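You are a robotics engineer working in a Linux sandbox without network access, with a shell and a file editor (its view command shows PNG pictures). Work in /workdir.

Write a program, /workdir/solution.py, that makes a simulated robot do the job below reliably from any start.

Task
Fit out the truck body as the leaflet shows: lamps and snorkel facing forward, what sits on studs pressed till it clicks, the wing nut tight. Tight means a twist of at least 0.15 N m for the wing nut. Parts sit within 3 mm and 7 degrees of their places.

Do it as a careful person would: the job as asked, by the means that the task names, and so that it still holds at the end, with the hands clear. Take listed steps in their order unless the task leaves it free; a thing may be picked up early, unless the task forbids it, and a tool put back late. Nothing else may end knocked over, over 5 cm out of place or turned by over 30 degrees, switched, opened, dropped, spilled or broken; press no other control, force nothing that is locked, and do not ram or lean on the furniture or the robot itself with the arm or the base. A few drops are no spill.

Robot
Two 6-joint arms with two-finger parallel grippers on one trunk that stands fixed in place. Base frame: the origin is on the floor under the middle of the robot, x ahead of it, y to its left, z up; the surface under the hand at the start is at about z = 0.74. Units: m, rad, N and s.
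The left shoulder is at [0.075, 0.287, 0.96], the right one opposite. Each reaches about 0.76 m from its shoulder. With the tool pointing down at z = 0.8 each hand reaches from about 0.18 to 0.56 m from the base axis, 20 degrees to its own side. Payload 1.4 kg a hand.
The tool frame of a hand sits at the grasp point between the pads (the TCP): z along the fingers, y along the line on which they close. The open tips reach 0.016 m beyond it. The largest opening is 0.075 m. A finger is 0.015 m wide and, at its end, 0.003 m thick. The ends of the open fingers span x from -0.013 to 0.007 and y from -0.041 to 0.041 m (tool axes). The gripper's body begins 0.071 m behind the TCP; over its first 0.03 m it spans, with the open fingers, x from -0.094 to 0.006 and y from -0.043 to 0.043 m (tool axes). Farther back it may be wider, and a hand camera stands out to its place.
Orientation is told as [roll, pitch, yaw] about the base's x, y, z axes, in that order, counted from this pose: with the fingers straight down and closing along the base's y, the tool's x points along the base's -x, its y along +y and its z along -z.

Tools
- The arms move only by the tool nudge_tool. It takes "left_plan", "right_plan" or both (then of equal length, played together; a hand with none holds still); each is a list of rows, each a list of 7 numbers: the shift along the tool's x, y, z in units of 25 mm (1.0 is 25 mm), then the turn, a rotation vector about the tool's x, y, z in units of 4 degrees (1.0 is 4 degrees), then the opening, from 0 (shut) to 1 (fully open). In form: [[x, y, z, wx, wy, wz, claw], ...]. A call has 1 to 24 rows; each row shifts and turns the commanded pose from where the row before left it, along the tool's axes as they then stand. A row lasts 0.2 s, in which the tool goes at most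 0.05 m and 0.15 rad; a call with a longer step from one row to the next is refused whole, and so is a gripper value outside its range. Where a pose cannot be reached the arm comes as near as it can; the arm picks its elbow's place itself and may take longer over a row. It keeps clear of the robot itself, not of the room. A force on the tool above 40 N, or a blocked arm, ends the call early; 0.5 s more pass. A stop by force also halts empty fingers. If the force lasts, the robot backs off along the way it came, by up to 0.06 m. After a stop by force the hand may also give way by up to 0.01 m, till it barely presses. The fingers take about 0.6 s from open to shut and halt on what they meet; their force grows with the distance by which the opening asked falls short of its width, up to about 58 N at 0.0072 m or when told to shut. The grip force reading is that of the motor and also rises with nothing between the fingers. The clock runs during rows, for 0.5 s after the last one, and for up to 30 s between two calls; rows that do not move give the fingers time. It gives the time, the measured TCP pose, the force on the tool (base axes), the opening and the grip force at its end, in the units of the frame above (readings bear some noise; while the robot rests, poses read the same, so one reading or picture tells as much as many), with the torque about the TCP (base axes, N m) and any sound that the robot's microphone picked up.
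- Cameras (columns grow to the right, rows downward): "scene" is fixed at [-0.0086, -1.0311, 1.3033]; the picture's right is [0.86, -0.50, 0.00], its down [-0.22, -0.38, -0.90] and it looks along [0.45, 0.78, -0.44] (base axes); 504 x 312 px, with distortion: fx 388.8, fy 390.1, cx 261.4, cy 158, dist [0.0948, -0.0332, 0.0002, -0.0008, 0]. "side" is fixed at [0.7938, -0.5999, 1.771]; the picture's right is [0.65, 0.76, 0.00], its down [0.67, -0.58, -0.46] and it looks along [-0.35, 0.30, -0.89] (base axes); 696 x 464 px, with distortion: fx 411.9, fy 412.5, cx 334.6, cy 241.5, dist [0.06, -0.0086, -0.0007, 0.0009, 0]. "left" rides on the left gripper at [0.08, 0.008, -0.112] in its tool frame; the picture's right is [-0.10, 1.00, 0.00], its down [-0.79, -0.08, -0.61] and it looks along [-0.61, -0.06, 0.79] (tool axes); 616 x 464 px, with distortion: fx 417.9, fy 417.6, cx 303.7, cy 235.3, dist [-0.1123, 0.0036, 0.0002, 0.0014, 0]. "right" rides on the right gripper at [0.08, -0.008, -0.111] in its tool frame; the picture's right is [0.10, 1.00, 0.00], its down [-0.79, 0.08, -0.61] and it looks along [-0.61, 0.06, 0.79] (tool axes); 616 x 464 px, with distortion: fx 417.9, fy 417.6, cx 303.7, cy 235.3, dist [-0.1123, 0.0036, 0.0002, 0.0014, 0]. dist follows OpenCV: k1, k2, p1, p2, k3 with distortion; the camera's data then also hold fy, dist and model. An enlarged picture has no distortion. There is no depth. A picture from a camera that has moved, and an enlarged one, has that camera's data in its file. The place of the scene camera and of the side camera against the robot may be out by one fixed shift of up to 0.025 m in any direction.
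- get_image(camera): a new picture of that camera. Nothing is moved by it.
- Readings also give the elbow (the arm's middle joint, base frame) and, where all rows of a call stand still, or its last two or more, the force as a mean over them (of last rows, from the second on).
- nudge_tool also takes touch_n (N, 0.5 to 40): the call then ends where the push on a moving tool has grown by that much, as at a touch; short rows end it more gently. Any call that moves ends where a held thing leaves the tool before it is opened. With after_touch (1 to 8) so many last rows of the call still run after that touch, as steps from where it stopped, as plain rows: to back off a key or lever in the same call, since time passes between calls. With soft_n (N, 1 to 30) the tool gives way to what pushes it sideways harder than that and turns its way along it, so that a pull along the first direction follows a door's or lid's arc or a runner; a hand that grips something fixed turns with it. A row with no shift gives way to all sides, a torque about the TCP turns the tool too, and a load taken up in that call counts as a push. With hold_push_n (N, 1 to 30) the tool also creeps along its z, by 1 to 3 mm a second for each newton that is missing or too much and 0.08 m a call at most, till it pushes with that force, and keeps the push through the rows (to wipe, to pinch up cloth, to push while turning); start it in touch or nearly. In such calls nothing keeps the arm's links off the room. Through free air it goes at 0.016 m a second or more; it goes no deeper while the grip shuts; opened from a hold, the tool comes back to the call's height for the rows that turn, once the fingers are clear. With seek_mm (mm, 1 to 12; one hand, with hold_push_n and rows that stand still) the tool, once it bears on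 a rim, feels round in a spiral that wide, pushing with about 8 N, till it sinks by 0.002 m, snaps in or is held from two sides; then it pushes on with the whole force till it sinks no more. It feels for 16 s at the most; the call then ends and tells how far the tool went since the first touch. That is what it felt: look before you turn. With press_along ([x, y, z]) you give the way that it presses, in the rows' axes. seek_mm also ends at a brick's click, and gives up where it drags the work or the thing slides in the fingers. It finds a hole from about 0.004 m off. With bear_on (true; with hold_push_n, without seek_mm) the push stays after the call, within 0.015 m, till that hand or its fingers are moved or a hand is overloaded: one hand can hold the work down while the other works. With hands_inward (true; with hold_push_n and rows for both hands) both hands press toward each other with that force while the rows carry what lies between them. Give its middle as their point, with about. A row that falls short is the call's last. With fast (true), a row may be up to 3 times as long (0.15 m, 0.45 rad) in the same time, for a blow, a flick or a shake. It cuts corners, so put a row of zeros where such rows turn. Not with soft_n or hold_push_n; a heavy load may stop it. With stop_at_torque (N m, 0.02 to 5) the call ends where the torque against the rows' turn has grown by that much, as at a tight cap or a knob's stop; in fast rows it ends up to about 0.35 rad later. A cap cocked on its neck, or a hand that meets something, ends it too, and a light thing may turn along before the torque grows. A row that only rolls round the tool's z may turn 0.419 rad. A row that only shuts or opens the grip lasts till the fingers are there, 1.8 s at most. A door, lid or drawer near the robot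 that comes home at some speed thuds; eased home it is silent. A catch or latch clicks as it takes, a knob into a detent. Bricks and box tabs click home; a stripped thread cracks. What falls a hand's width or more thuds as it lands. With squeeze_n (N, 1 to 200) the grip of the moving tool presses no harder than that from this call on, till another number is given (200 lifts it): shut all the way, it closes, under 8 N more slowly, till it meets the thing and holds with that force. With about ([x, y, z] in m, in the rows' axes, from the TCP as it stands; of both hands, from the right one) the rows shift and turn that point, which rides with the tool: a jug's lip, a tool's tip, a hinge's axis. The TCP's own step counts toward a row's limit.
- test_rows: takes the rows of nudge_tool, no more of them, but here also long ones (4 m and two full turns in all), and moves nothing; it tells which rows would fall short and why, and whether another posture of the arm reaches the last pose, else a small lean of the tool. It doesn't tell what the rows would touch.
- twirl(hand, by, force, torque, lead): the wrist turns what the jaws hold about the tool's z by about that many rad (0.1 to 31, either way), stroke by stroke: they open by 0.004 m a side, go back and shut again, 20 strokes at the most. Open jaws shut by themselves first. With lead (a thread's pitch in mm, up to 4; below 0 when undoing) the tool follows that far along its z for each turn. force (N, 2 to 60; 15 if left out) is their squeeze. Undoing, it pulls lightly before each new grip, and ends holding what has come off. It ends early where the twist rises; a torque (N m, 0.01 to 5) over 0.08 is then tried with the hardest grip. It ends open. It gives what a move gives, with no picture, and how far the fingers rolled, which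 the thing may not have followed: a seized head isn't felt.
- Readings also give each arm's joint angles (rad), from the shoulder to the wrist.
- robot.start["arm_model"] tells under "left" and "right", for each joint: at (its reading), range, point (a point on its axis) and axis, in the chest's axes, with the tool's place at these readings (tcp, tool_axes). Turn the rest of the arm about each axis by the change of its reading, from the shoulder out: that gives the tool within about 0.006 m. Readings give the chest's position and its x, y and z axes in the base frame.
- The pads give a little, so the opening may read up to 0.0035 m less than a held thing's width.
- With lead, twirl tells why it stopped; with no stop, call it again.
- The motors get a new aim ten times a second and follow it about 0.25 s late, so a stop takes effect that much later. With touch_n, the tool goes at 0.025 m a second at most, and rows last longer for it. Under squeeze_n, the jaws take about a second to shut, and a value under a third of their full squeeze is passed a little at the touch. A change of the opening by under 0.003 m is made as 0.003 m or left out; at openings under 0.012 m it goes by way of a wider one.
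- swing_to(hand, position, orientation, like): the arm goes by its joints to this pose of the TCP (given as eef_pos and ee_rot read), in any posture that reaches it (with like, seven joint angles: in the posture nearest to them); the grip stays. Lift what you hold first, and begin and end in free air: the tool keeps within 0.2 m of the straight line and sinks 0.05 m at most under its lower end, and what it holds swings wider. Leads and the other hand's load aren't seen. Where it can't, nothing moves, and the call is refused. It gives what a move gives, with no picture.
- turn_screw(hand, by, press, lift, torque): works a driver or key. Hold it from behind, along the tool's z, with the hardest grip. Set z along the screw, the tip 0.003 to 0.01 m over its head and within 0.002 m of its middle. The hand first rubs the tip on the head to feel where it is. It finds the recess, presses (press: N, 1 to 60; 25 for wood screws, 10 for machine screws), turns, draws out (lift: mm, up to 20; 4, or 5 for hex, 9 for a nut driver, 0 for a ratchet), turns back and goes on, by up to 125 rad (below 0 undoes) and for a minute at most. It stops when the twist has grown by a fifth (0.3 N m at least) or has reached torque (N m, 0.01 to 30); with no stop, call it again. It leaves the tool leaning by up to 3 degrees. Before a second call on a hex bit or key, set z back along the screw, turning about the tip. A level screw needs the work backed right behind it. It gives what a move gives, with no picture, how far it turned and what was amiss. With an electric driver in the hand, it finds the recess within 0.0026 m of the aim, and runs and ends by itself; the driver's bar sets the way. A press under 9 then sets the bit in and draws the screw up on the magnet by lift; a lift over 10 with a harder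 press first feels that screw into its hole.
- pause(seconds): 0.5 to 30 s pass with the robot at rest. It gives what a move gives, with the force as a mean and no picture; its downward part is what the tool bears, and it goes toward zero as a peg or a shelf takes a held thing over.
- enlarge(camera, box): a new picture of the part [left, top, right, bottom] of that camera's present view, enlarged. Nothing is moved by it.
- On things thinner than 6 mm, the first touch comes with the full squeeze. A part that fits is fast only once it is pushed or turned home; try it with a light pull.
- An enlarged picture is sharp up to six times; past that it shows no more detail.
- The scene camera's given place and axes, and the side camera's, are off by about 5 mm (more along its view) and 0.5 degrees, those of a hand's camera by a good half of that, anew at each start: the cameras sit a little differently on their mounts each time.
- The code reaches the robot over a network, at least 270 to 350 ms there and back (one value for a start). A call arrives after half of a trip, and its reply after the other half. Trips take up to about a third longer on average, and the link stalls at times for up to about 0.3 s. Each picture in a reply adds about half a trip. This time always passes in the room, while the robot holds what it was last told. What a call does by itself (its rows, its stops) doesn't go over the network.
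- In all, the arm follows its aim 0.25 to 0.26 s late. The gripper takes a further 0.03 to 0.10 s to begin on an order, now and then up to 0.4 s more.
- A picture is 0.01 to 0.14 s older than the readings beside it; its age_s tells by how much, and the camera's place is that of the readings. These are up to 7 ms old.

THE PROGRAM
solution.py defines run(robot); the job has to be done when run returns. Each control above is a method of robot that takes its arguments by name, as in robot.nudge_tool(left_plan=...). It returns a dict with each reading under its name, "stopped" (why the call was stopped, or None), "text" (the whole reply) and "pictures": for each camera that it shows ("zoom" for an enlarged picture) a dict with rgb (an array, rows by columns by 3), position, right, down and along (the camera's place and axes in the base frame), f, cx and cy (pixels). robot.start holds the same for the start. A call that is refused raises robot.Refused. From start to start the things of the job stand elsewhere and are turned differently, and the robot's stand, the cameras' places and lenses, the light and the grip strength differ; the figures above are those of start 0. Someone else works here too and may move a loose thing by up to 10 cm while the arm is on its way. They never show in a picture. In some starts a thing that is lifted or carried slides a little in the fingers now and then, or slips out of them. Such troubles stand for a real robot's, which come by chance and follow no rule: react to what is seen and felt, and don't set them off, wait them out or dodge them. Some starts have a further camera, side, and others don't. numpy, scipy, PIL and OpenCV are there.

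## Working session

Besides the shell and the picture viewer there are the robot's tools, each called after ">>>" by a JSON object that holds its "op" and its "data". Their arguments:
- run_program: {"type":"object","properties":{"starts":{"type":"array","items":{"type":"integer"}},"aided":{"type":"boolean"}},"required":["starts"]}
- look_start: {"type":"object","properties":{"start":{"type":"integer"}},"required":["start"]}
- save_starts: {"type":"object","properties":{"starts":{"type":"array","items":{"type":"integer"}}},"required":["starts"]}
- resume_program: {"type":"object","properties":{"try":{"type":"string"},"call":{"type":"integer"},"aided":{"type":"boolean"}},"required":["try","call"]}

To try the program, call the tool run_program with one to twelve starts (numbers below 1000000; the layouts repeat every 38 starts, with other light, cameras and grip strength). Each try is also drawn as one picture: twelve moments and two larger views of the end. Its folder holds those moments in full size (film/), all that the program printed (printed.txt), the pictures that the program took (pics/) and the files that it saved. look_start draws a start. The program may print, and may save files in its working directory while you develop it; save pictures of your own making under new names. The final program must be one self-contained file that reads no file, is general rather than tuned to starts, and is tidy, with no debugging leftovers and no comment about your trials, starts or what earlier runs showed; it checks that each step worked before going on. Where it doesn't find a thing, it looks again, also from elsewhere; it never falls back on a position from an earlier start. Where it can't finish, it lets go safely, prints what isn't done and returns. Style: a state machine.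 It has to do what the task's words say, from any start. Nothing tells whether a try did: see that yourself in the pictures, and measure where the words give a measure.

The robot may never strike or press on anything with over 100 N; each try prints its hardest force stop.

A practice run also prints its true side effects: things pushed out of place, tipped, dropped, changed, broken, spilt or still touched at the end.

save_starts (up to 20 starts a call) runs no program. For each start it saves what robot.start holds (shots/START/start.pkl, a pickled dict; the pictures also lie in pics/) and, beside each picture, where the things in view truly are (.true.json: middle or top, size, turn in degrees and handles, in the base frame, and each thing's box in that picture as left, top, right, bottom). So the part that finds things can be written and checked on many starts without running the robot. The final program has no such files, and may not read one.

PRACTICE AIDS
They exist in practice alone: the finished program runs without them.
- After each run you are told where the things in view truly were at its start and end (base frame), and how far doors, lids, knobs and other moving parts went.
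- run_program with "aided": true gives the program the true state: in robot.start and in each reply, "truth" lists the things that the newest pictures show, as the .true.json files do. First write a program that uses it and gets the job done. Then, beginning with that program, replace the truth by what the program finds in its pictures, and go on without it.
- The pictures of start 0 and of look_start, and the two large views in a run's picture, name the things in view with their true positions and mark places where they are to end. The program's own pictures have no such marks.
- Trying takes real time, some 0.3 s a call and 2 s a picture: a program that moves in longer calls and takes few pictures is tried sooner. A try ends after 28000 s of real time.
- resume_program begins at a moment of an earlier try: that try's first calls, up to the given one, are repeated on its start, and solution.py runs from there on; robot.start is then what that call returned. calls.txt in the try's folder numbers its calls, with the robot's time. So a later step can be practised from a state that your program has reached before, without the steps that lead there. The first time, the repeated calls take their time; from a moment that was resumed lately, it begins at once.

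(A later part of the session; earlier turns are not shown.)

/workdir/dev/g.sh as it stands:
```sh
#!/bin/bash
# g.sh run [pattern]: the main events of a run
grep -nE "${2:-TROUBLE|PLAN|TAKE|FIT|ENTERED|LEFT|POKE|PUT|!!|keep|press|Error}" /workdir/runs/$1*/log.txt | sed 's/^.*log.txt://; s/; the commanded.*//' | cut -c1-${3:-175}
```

>>> {"op": "run_program", "data": {"starts": [44,48,56,53,42,60,55,58], "aided": true}}

```text
start 44: the program ran to its end; ended at 3484 s after 1546 calls; force stops 0; side effects: none; picture: runs/055_start44/film.png
truly, at the start (base frame, m): truck body middle [0.577, 0.069, 0.818], turned 83.0 degrees; fuel can middle [0.501, 0.378, 0.763], turned -23.0 degrees; water can middle [0.304, 0.453, 0.763], turned -5.0 degrees; model extinguisher middle [0.496, 0.446, 0.763], turned 46.0 degrees; spare tyre middle [0.764, 0.407, 0.757], turned -154.0 degrees; roof rack middle [0.599, -0.328, 0.756], turned 29.0 degrees; spot lamp middle [0.393, 0.112, 0.747], turned 141.0 degrees; spot lamp middle [0.406, -0.173, 0.747], turned -83.0 degrees; spot lamp middle [0.457, -0.282, 0.747], turned -144.0 degrees; spot lamp middle [0.417, 0.018, 0.747], turned -81.0 degrees; recovery board middle [0.364, 0.267, 0.756], turned -94.0 degrees; recovery board middle [0.414, 0.264, 0.756], turned -94.0 degrees; cargo case middle [0.39, -0.058, 0.754], turned -65.0 degrees; snorkel middle [0.356, -0.278, 0.748], turned -121.0 degrees; winch middle [0.309, -0.03, 0.751], turned 145.0 degrees; bull bar middle [0.387, -0.421, 0.748], turned -5.0 degrees
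truly, at the end (base frame, m): truck body middle [0.395, 0.151, 0.818], turned 84.0 degrees; fuel can middle [0.364, -0.225, 0.763], turned -132.0 degrees; water can middle [0.304, 0.453, 0.763], turned -5.0 degrees; model extinguisher middle [0.496, 0.446, 0.763], turned 46.0 degrees; spare tyre middle [0.764, 0.407, 0.757], turned -154.0 degrees; roof rack middle [0.394, 0.144, 0.906], turned 84.0 degrees; spot lamp middle [0.382, 0.205, 0.916], turned 84.0 degrees; spot lamp middle [0.42, 0.201, 0.916], turned 84.0 degrees; spot lamp middle [0.457, 0.197, 0.916], turned 85.0 degrees; spot lamp middle [0.344, 0.209, 0.916], turned 84.0 degrees; recovery board middle [0.346, 0.139, 0.905], turned 84.0 degrees; recovery board middle [0.44, 0.128, 0.905], turned -97.0 degrees; cargo case middle [0.393, 0.134, 0.915], turned 83.0 degrees; snorkel middle [0.485, 0.239, 0.864], turned 84.0 degrees; winch middle [0.925, 0.343, 0.751], turned -151.0 degrees; bull bar middle [0.414, -0.124, 0.766], turned -95.0 degrees
t 3473.0 cpu 782 pics 714 fitted 9 failures 12.5

start 48: the program ran to its end; ended at 4232 s after 1938 calls; force stops 0; side effects: none; picture: runs/055_start48/film.png
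truly, at the start (base frame, m): truck body middle [0.572, -0.101, 0.818], turned -90.0 degrees; fuel can middle [0.51, 0.19, 0.763], turned -165.0 degrees; water can middle [0.376, 0.221, 0.763], turned -151.0 degrees; model extinguisher middle [0.338, 0.268, 0.763], turned -145.0 degrees; spare tyre middle [0.713, 0.291, 0.757], turned 14.0 degrees; roof rack middle [0.681, -0.602, 0.756], turned 105.0 degrees; spot lamp middle [0.398, -0.217, 0.747], turned -18.0 degrees; spot lamp middle [0.468, -0.45, 0.747], turned 164.0 degrees; spot lamp middle [0.333, -0.085, 0.747], turned -105.0 degrees; spot lamp middle [0.616, -0.383, 0.747], turned -83.0 degrees; recovery board middle [0.38, 0.004, 0.756], turned -92.0 degrees; recovery board middle [0.43, 0.002, 0.756], turned -92.0 degrees; cargo case middle [0.416, -0.149, 0.754], turned 16.0 degrees; snorkel middle [0.766, -0.389, 0.748], turned 110.0 degrees; winch middle [0.567, -0.424, 0.751], turned 22.0 degrees; bull bar middle [0.373, -0.368, 0.748], turned 16.0 degrees
truly, at the end (base frame, m): truck body middle [0.572, -0.106, 0.818], turned -86.0 degrees; fuel can middle [0.506, 0.098, 0.827], turned -86.0 degrees; water can middle [0.508, 0.076, 0.827], turned -86.0 degrees; model extinguisher middle [0.51, 0.047, 0.827], turned -144.0 degrees; spare tyre middle [0.6, 0.052, 0.821], turned 147.0 degrees; roof rack middle [0.572, -0.098, 0.906], turned -86.0 degrees; spot lamp middle [0.519, -0.161, 0.916], turned -85.0 degrees; spot lamp middle [0.557, -0.159, 0.916], turned -85.0 degrees; spot lamp middle [0.595, -0.156, 0.916], turned -86.0 degrees; spot lamp middle [0.633, -0.154, 0.916], turned -87.0 degrees; recovery board middle [0.618, -0.085, 0.905], turned -86.0 degrees; recovery board middle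 [0.524, -0.091, 0.905], turned -87.0 degrees; cargo case middle [0.571, -0.088, 0.915], turned -86.0 degrees; snorkel middle [0.499, -0.208, 0.864], turned -87.0 degrees; winch middle [0.588, -0.332, 0.79], turned -85.0 degrees; bull bar middle [0.588, -0.332, 0.814], turned -86.0 degrees
Everything is fitted.
t 4231.8 cpu 408 pics 618 fitted 17 failures 6.0

start 56: the program ran to its end; ended at 4239 s after 2028 calls; force stops 0; side effects: none; picture: runs/055_start56/film.png
truly, at the start (base frame, m): truck body middle [0.572, -0.151, 0.818], turned -90.0 degrees; fuel can middle [0.517, 0.201, 0.763], turned -27.0 degrees; water can middle [0.466, 0.209, 0.763], turned -42.0 degrees; model extinguisher middle [0.432, 0.129, 0.763], turned 56.0 degrees; spare tyre middle [0.772, 0.286, 0.757], turned 17.0 degrees; roof rack middle [0.61, -0.558, 0.756], turned -92.0 degrees; spot lamp middle [0.429, -0.392, 0.747], turned -148.0 degrees; spot lamp middle [0.7, -0.391, 0.747], turned 83.0 degrees; spot lamp middle [0.482, -0.46, 0.747], turned 84.0 degrees; spot lamp middle [0.378, -0.385, 0.747], turned -2.0 degrees; recovery board middle [0.349, -0.006, 0.756], turned -96.0 degrees; recovery board middle [0.399, -0.011, 0.756], turned -96.0 degrees; cargo case middle [0.412, -0.227, 0.754], turned -85.0 degrees; snorkel middle [0.446, -0.517, 0.748], turned -78.0 degrees; winch middle [0.371, -0.485, 0.751], turned 72.0 degrees; bull bar middle [0.415, -0.633, 0.748], turned -133.0 degrees
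truly, at the end (base frame, m): truck body middle [0.563, -0.15, 0.818], turned -90.0 degrees; fuel can middle [0.512, 0.058, 0.827], turned -90.0 degrees; water can middle [0.511, 0.036, 0.827], turned 90.0 degrees; model extinguisher middle [0.511, 0.007, 0.827], turned -87.0 degrees; spare tyre middle [0.601, 0.006, 0.821], turned -31.0 degrees; roof rack middle [0.562, -0.142, 0.906], turned -90.0 degrees; spot lamp middle [0.543, -0.202, 0.916], turned -89.0 degrees; spot lamp middle [0.505, -0.201, 0.916], turned -90.0 degrees; spot lamp middle [0.581, -0.202, 0.916], turned -91.0 degrees; spot lamp middle [0.619, -0.202, 0.916], turned -90.0 degrees; recovery board middle [0.61, -0.132, 0.905], turned 89.0 degrees; recovery board middle [0.516, -0.132, 0.905], turned 90.0 degrees; cargo case middle [0.563, -0.132, 0.915], turned -90.0 degrees; snorkel middle [0.482, -0.247, 0.864], turned -89.0 degrees; winch middle [0.562, -0.377, 0.79], turned -90.0 degrees; bull bar middle [0.562, -0.377, 0.814], turned -90.0 degrees
Everything is fitted.
t 4238.6 cpu 373 pics 596 fitted 17 failures 3.5

start 53: the program ran to its end; ended at 3994 s after 1838 calls; force stops 0; side effects: none; picture: runs/055_start53/film.png
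truly, at the start (base frame, m): truck body middle [0.532, -0.03, 0.818], turned 98.0 degrees; fuel can middle [0.219, 0.44, 0.763], turned 132.0 degrees; water can middle [0.209, 0.151, 0.763], turned 27.0 degrees; model extinguisher middle [0.441, 0.293, 0.763], turned 122.0 degrees; spare tyre middle [0.443, 0.4, 0.757], turned -177.0 degrees; roof rack middle [0.641, -0.405, 0.756], turned -171.0 degrees; spot lamp middle [0.316, -0.159, 0.747], turned 9.0 degrees; spot lamp middle [0.294, -0.243, 0.747], turned 96.0 degrees; spot lamp middle [0.315, -0.094, 0.747], turned 30.0 degrees; spot lamp middle [0.213, -0.047, 0.747], turned 73.0 degrees; recovery board middle [0.315, 0.022, 0.756], turned -89.0 degrees; recovery board middle [0.365, 0.022, 0.756], turned -89.0 degrees; cargo case middle [0.245, 0.065, 0.754], turned -121.0 degrees; snorkel middle [0.274, -0.299, 0.748], turned 72.0 degrees; winch middle [0.367, -0.235, 0.751], turned 158.0 degrees; bull bar middle [0.337, -0.461, 0.748], turned 123.0 degrees
truly, at the end (base frame, m): truck body middle [0.535, -0.038, 0.818], turned 101.0 degrees; fuel can middle [0.624, -0.232, 0.827], turned -79.0 degrees; water can middle [0.62, -0.211, 0.827], turned 101.0 degrees; model extinguisher middle [0.615, -0.182, 0.827], turned 27.0 degrees; spare tyre middle [0.526, -0.199, 0.821], turned -29.0 degrees; roof rack middle [0.537, -0.045, 0.906], turned 101.0 degrees; spot lamp middle [0.507, 0.01, 0.916], turned 101.0 degrees; spot lamp middle [0.47, 0.003, 0.916], turned 101.0 degrees; spot lamp middle [0.545, 0.017, 0.916], turned 101.0 degrees; spot lamp middle [0.582, 0.024, 0.916], turned 101.0 degrees; recovery board middle [0.492, -0.064, 0.905], turned -79.0 degrees; recovery board middle [0.585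, -0.047, 0.905], turned -80.0 degrees; cargo case middle [0.539, -0.055, 0.915], turned -80.0 degrees; snorkel middle [0.596, 0.072, 0.864], turned 100.0 degrees; winch middle [0.494, 0.185, 0.79], turned 102.0 degrees; bull bar middle [0.494, 0.185, 0.814], turned -80.0 degrees
Everything is fitted.
t 3993.8 cpu 381 pics 581 fitted 17 failures 10.5

start 42: the program ran to its end; ended at 2851 s after 1395 calls; force stops 0; side effects: none; picture: runs/055_start42/film.png
truly, at the start (base frame, m): truck body middle [0.572, -0.151, 0.818], turned -90.0 degrees; fuel can middle [0.573, 0.159, 0.763], turned -16.0 degrees; water can middle [0.345, 0.249, 0.763], turned -143.0 degrees; model extinguisher middle [0.409, -0.118, 0.763], turned 166.0 degrees; spare tyre middle [0.688, 0.203, 0.757], turned 9.0 degrees; roof rack middle [0.679, -0.53, 0.756], turned -53.0 degrees; spot lamp middle [0.379, -0.058, 0.747], turned 16.0 degrees; spot lamp middle [0.72, -0.352, 0.747], turned 27.0 degrees; spot lamp middle [0.344, -0.437, 0.747], turned -12.0 degrees; spot lamp middle [0.4, -0.337, 0.747], turned -16.0 degrees; recovery board middle [0.362, 0.021, 0.756], turned -75.0 degrees; recovery board middle [0.41, 0.034, 0.756], turned -75.0 degrees; cargo case middle [0.374, -0.238, 0.754], turned 175.0 degrees; snorkel middle [0.422, -0.445, 0.748], turned 92.0 degrees; winch middle [0.516, -0.518, 0.751], turned -85.0 degrees; bull bar middle [0.354, -0.571, 0.748], turned 176.0 degrees
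truly, at the end (base frame, m): truck body middle [0.391, -0.157, 0.818], turned -89.0 degrees; fuel can middle [0.336, 0.05, 0.827], turned -90.0 degrees; water can middle [0.336, 0.028, 0.827], turned -91.0 degrees; model extinguisher middle [0.337, -0.001, 0.827], turned 44.0 degrees; spare tyre middle [0.427, 0.0, 0.821], turned 142.0 degrees; roof rack middle [0.39, -0.15, 0.906], turned -89.0 degrees; spot lamp middle [0.372, -0.209, 0.916], turned -89.0 degrees; spot lamp middle [0.334, -0.21, 0.916], turned -90.0 degrees; spot lamp middle [0.41, -0.209, 0.916], turned -90.0 degrees; spot lamp middle [0.448, -0.209, 0.916], turned -90.0 degrees; recovery board middle [0.437, -0.139, 0.905], turned 91.0 degrees; recovery board middle [0.433, 0.431, 0.744], turned 2.0 degrees; cargo case middle [0.39, -0.139, 0.915], turned 90.0 degrees; snorkel middle [0.312, -0.255, 0.864], turned -88.0 degrees; winch middle [0.393, -0.384, 0.79], turned 90.0 degrees; bull bar middle [0.393, -0.384, 0.814], turned -89.0 degrees
t 2851.0 cpu 361 pics 483 fitted 15 failures 12.5

start 60: the program ran to its end; ended at 4265 s after 2062 calls; force stops 1, the hardest at 40 N; side effects: none; picture: runs/055_start60/film.png
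truly, at the start (base frame, m): truck body middle [0.531, -0.138, 0.818], turned -91.0 degrees; fuel can middle [0.398, 0.193, 0.763], turned 134.0 degrees; water can middle [0.662, 0.214, 0.763], turned -7.0 degrees; model extinguisher middle [0.461, 0.279, 0.763], turned 8.0 degrees; spare tyre middle [0.559, 0.216, 0.757], turned 6.0 degrees; roof rack middle [0.535, -0.512, 0.756], turned -175.0 degrees; spot lamp middle [0.309, -0.212, 0.747], turned -34.0 degrees; spot lamp middle [0.383, 0.096, 0.747], turned -172.0 degrees; spot lamp middle [0.268, -0.432, 0.747], turned -59.0 degrees; spot lamp middle [0.682, -0.367, 0.747], turned 46.0 degrees; recovery board middle [0.32, 0.005, 0.756], turned -103.0 degrees; recovery board middle [0.369, -0.007, 0.756], turned -103.0 degrees; cargo case middle [0.351, -0.393, 0.754], turned 58.0 degrees; snorkel middle [0.272, -0.34, 0.747], turned -114.0 degrees; winch middle [0.35, -0.271, 0.751], turned 139.0 degrees; bull bar middle [0.361, -0.53, 0.748], turned -175.0 degrees
truly, at the end (base frame, m): truck body middle [0.523, -0.138, 0.818], turned -92.0 degrees; fuel can middle [0.476, 0.072, 0.827], turned -91.0 degrees; water can middle [0.476, 0.05, 0.827], turned -91.0 degrees; model extinguisher middle [0.475, 0.021, 0.827], turned -76.0 degrees; spare tyre middle [0.565, 0.018, 0.821], turned 180.0 degrees; roof rack middle [0.523, -0.13, 0.906], turned -92.0 degrees; spot lamp middle [0.578, -0.191, 0.916], turned -91.0 degrees; spot lamp middle [0.465, -0.188, 0.916], turned -91.0 degrees; spot lamp middle [0.54, -0.19, 0.916], turned -91.0 degrees; spot lamp middle [0.502, -0.189, 0.916], turned -87.0 degrees; recovery board middle [0.57, -0.121, 0.905], turned 88.0 degrees; recovery board middle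 [0.476, -0.118, 0.905], turned 88.0 degrees; cargo case middle [0.523, -0.12, 0.915], turned 89.0 degrees; snorkel middle [0.44, -0.232, 0.864], turned -91.0 degrees; winch middle [0.517, -0.365, 0.79], turned -92.0 degrees; bull bar middle [0.517, -0.365, 0.814], turned -91.0 degrees
t 4263.8 cpu 414 pics 670 fitted 16 failures 12.0

start 55: the program ran to its end; ended at 4186 s after 2038 calls; force stops 0; side effects: none; picture: runs/055_start55/film.png
truly, at the start (base frame, m): truck body middle [0.472, -0.201, 0.818], turned -90.0 degrees; fuel can middle [0.336, 0.209, 0.763], turned 61.0 degrees; water can middle [0.362, 0.126, 0.763], turned 145.0 degrees; model extinguisher middle [0.275, -0.029, 0.763], turned -63.0 degrees; spare tyre middle [0.614, 0.194, 0.757], turned 57.0 degrees; roof rack middle [0.61, -0.544, 0.756], turned -99.0 degrees; spot lamp middle [0.335, 0.032, 0.747], turned -44.0 degrees; spot lamp middle [0.63, -0.301, 0.747], turned -74.0 degrees; spot lamp middle [0.351, -0.238, 0.747], turned 19.0 degrees; spot lamp middle [0.301, -0.289, 0.747], turned 42.0 degrees; recovery board middle [0.263, -0.105, 0.756], turned -95.0 degrees; recovery board middle [0.313, -0.109, 0.756], turned -95.0 degrees; cargo case middle [0.269, -0.469, 0.754], turned 53.0 degrees; snorkel middle [0.281, -0.727, 0.748], turned -39.0 degrees; winch middle [0.365, -0.727, 0.751], turned 47.0 degrees; bull bar middle [0.384, -0.571, 0.748], turned 81.0 degrees
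truly, at the end (base frame, m): truck body middle [0.42, 0.197, 0.818], turned -90.0 degrees; fuel can middle [0.369, 0.405, 0.827], turned -90.0 degrees; water can middle [0.369, 0.383, 0.827], turned 89.0 degrees; model extinguisher middle [0.369, 0.354, 0.827], turned 8.0 degrees; spare tyre middle [0.458, 0.353, 0.821], turned 31.0 degrees; roof rack middle [0.421, 0.205, 0.906], turned -90.0 degrees; spot lamp middle [0.44, 0.145, 0.916], turned -89.0 degrees; spot lamp middle [0.364, 0.145, 0.916], turned -89.0 degrees; spot lamp middle [0.402, 0.145, 0.916], turned -89.0 degrees; spot lamp middle [0.478, 0.146, 0.916], turned -90.0 degrees; recovery board middle [0.373, 0.215, 0.905], turned 90.0 degrees; recovery board middle [0.467, 0.215, 0.905], turned 90.0 degrees; cargo case middle [0.42, 0.215, 0.915], turned 90.0 degrees; snorkel middle [0.34, 0.1, 0.863], turned 94.0 degrees; winch middle [0.42, -0.03, 0.79], turned 90.0 degrees; bull bar middle [0.42, -0.03, 0.814], turned -90.0 degrees
t 4186.0 cpu 428 pics 621 fitted 15 failures 12.5

start 58: the program ran to its end; ended at 4777 s after 2250 calls; force stops 0; side effects: none; picture: runs/055_start58/film.png
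truly, at the start (base frame, m): truck body middle [0.64, -0.12, 0.818], turned 72.0 degrees; fuel can middle [0.406, 0.332, 0.763], turned -141.0 degrees; water can middle [0.545, 0.235, 0.763], turned 109.0 degrees; model extinguisher middle [0.357, 0.152, 0.763], turned -20.0 degrees; spare tyre middle [0.686, 0.223, 0.757], turned -92.0 degrees; roof rack middle [0.599, -0.547, 0.756], turned -53.0 degrees; spot lamp middle [0.352, -0.498, 0.747], turned -125.0 degrees; spot lamp middle [0.422, -0.502, 0.747], turned 168.0 degrees; spot lamp middle [0.431, -0.136, 0.747], turned 131.0 degrees; spot lamp middle [0.444, -0.2, 0.747], turned 20.0 degrees; recovery board middle [0.373, -0.03, 0.756], turned -90.0 degrees; recovery board middle [0.423, -0.03, 0.756], turned -90.0 degrees; cargo case middle [0.426, 0.13, 0.754], turned -83.0 degrees; snorkel middle [0.392, -0.419, 0.748], turned 112.0 degrees; winch middle [0.413, -0.346, 0.751], turned 147.0 degrees; bull bar middle [0.392, -0.668, 0.748], turned 83.0 degrees
truly, at the end (base frame, m): truck body middle [0.623, -0.115, 0.818], turned 74.0 degrees; fuel can middle [0.616, -0.329, 0.827], turned -106.0 degrees; water can middle [0.622, -0.307, 0.827], turned 74.0 degrees; model extinguisher middle [0.63, -0.28, 0.827], turned 9.0 degrees; spare tyre middle [0.544, -0.255, 0.821], turned -16.0 degrees; roof rack middle [0.621, -0.122, 0.906], turned 74.0 degrees; spot lamp middle [0.583, -0.05, 0.916], turned 74.0 degrees; spot lamp middle [0.656, -0.07, 0.916], turned 75.0 degrees; spot lamp middle [0.619, -0.06, 0.916], turned 76.0 degrees; spot lamp middle [0.692, -0.081, 0.916], turned 74.0 degrees; recovery board middle [0.573, -0.119, 0.905], turned 74.0 degrees; recovery board middle [0.664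, -0.145, 0.905], turned 74.0 degrees; cargo case middle [0.618, -0.132, 0.915], turned -106.0 degrees; snorkel middle [0.727, -0.044, 0.864], turned 74.0 degrees; winch middle [0.685, 0.103, 0.79], turned -105.0 degrees; bull bar middle [0.685, 0.103, 0.814], turned -106.0 degrees
Everything is fitted.
t 4776.8 cpu 497 pics 719 fitted 17 failures 10.5
```

```bash
cd /workdir; cat tmp/mem.txt | tail -25; for n in 44 42 60 55; do echo == $n; dev/g.sh 055_start$n TROUBLE; done
```

```text
nohup: failed to run command 'setsid': No such file or directory
== 44
876: 959.0 TROUBLE check the rack did not click
1546:1669.0 TROUBLE fetch the left arm does not get where it should
1706:1910.1 TROUBLE fit the left arm was stopped
1839:1990.9 TROUBLE choose no winch was found
1990:2093.3 TROUBLE choose no winch was found
2146:2206.8 TROUBLE choose no winch was found
2276:2311.5 TROUBLE choose no winch was found
2417:2417.5 TROUBLE choose no winch was found
2560:2534.1 TROUBLE choose no winch was found
2722:2647.8 TROUBLE choose no winch was found
2947:2869.2 TROUBLE put_down the bull bar is not where it was
3237:3069.1 TROUBLE choose no bull bar was found
3537:3291.8 TROUBLE choose no bull bar was found
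== 42
685: 551.9 TROUBLE fetch the lamp is not where it was
778: 683.7 TROUBLE tow the right arm cannot reach there
1413:1386.5 TROUBLE choose no way to move the board was found
1477:1462.7 TROUBLE fetch the fingers missed the nut
1481:1467.7 TROUBLE choose no way to move the board was found
1485:1467.7 TROUBLE choose no way to move the board was found
1489:1467.7 TROUBLE choose no way to move the board was found
1644:1656.6 TROUBLE fetch the fingers missed the nut
1648:1661.6 TROUBLE choose no way to move the board was found
1652:1661.6 TROUBLE choose no way to move the board was found
1656:1661.6 TROUBLE choose no way to move the board was found
1660:1661.6 TROUBLE choose no way to move the board was found
2641:2846.0 TROUBLE fetch the fingers missed the nut
== 60
394: 341.1 TROUBLE fetch the case is not where it was
2098:2241.8 TROUBLE fit the bull bar did not go into its place
2559:2789.9 TROUBLE fit the fuel can did not go into its place
3049:3378.1 TROUBLE check the nut does not sit in its place
3101:3430.5 TROUBLE fit the truck is not where it was
3104:3440.1 TROUBLE recover the left arm was stopped
3236:3524.4 TROUBLE choose no nut was found
3359:3597.0 TROUBLE choose no nut was found
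3480:3665.8 TROUBLE choose no nut was found
3609:3741.3 TROUBLE choose no nut was found
3712:3823.1 TROUBLE choose no nut was found
3819:3891.7 TROUBLE choose no nut was found
4146:4175.0 TROUBLE tow the left arm was stopped
== 55
329: 251.8 TROUBLE clear no hold on the pallet was found
798: 844.1 TROUBLE fit the left arm was stopped
917: 962.4 TROUBLE fetch the lamp is not where it was
2027:2285.0 TROUBLE check the snorkel did not click
2032:2285.0 TROUBLE fetch no free way for the left arm
2407:2633.0 TROUBLE fit the snorkel did not go into its place
2408:2637.4 TROUBLE recover no free place for the snorkel was found
2527:2849.5 TROUBLE fetch the left arm does not get where it should
2745:3069.8 TROUBLE check the snorkel did not click
2750:3069.8 TROUBLE fetch no free way for the left arm
2919:3240.9 TROUBLE check the snorkel did not click
3633:4142.4 TROUBLE fetch the right arm was stopped
3670:4181.1 TROUBLE fetch the fingers missed the nut
```

```bash
cd /workdir; for n in 48 56 53 58; do echo == $n; dev/g.sh 055_start$n TROUBLE; done; cat dev/g.sh; wc src/*.py
```

```text
== 48
657: 723.1 TROUBLE fetch the fingers missed the nut
840: 961.3 TROUBLE fetch the lamp is not where it was
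1184:1412.9 TROUBLE fetch the right arm does not get where it should
2083:2598.7 TROUBLE fetch the right arm does not get where it should
2372:2872.0 TROUBLE fit the bull bar did not go into its place
2854:3417.2 TROUBLE fetch the nut is not where it was
3229:4069.2 TROUBLE tow the left arm does not get where it should
== 56
708: 725.8 TROUBLE fetch the lamp is not where it was
1031:1139.1 TROUBLE choose no way to move the board was found
1476:1650.4 TROUBLE choose no free place for the board was found
2304:2590.2 TROUBLE fit the bull bar did not go into its place
== 53
522: 595.4 TROUBLE fetch the fingers missed the nut
544: 626.7 TROUBLE fetch the left arm does not get where it should
741: 848.3 TROUBLE fit the left arm was stopped
1697:2081.8 TROUBLE put_down the right arm was stopped
1769:2197.2 TROUBLE put_down the right arm was stopped
2357:2906.0 TROUBLE fetch the left arm does not get where it should
2454:3015.6 TROUBLE fetch the fingers missed the nut
2476:3046.8 TROUBLE fetch the fingers missed the nut
2490:3078.5 TROUBLE fetch the nut is not where it was
2604:3186.7 TROUBLE fetch the fingers missed the nut
2626:3217.3 TROUBLE fetch the fingers missed the nut
== 58
210: 106.3 TROUBLE fetch the fingers missed the board
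239: 135.3 TROUBLE fetch the fingers missed the board
302: 220.8 TROUBLE fetch the fingers missed the board
327: 248.1 TROUBLE fetch the fingers missed the board
431: 372.6 TROUBLE clear no free place for the board was found
436: 372.6 TROUBLE clear no free place for the board was found
843: 884.5 TROUBLE fetch the rack is not where it was
1445:1630.5 TROUBLE fetch the lamp is not where it was
1871:2069.6 TROUBLE fetch the lamp is not where it was
3090:3539.1 TROUBLE fit the cooler did not go into its place
3102:3554.4 TROUBLE recover the left arm cannot reach that far
3417:3912.6 TROUBLE fit the right arm does not get where it should
#!/bin/bash
# g.sh run [pattern]: the main events of a run
grep -nE "${2:-TROUBLE|PLAN|TAKE|FIT|ENTERED|LEFT|POKE|PUT|!!|keep|press|Error}" /workdir/runs/$1*/log.txt | sed 's/^.*log.txt://; s/; the commanded.*//' | cut -c1-${3:-175}
   192    889   7126 src/a_geometry.py
   213   1647  11401 src/b_shapes.py
   392   2856  23076 src/c_vision.py
   199   1509  10726 src/d_arm.py
   212   1768  12542 src/e_parts.py
   366   2170  18535 src/f_world.py
   266   1728  14428 src/g_motion.py
   304   2168  18562 src/h_survey.py
   342   2755  22537 src/i_plan.py
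   369   2607  21436 src/j_hands.py
   217   1031  10319 src/k_job.py
  3072  21128 170688 total
```

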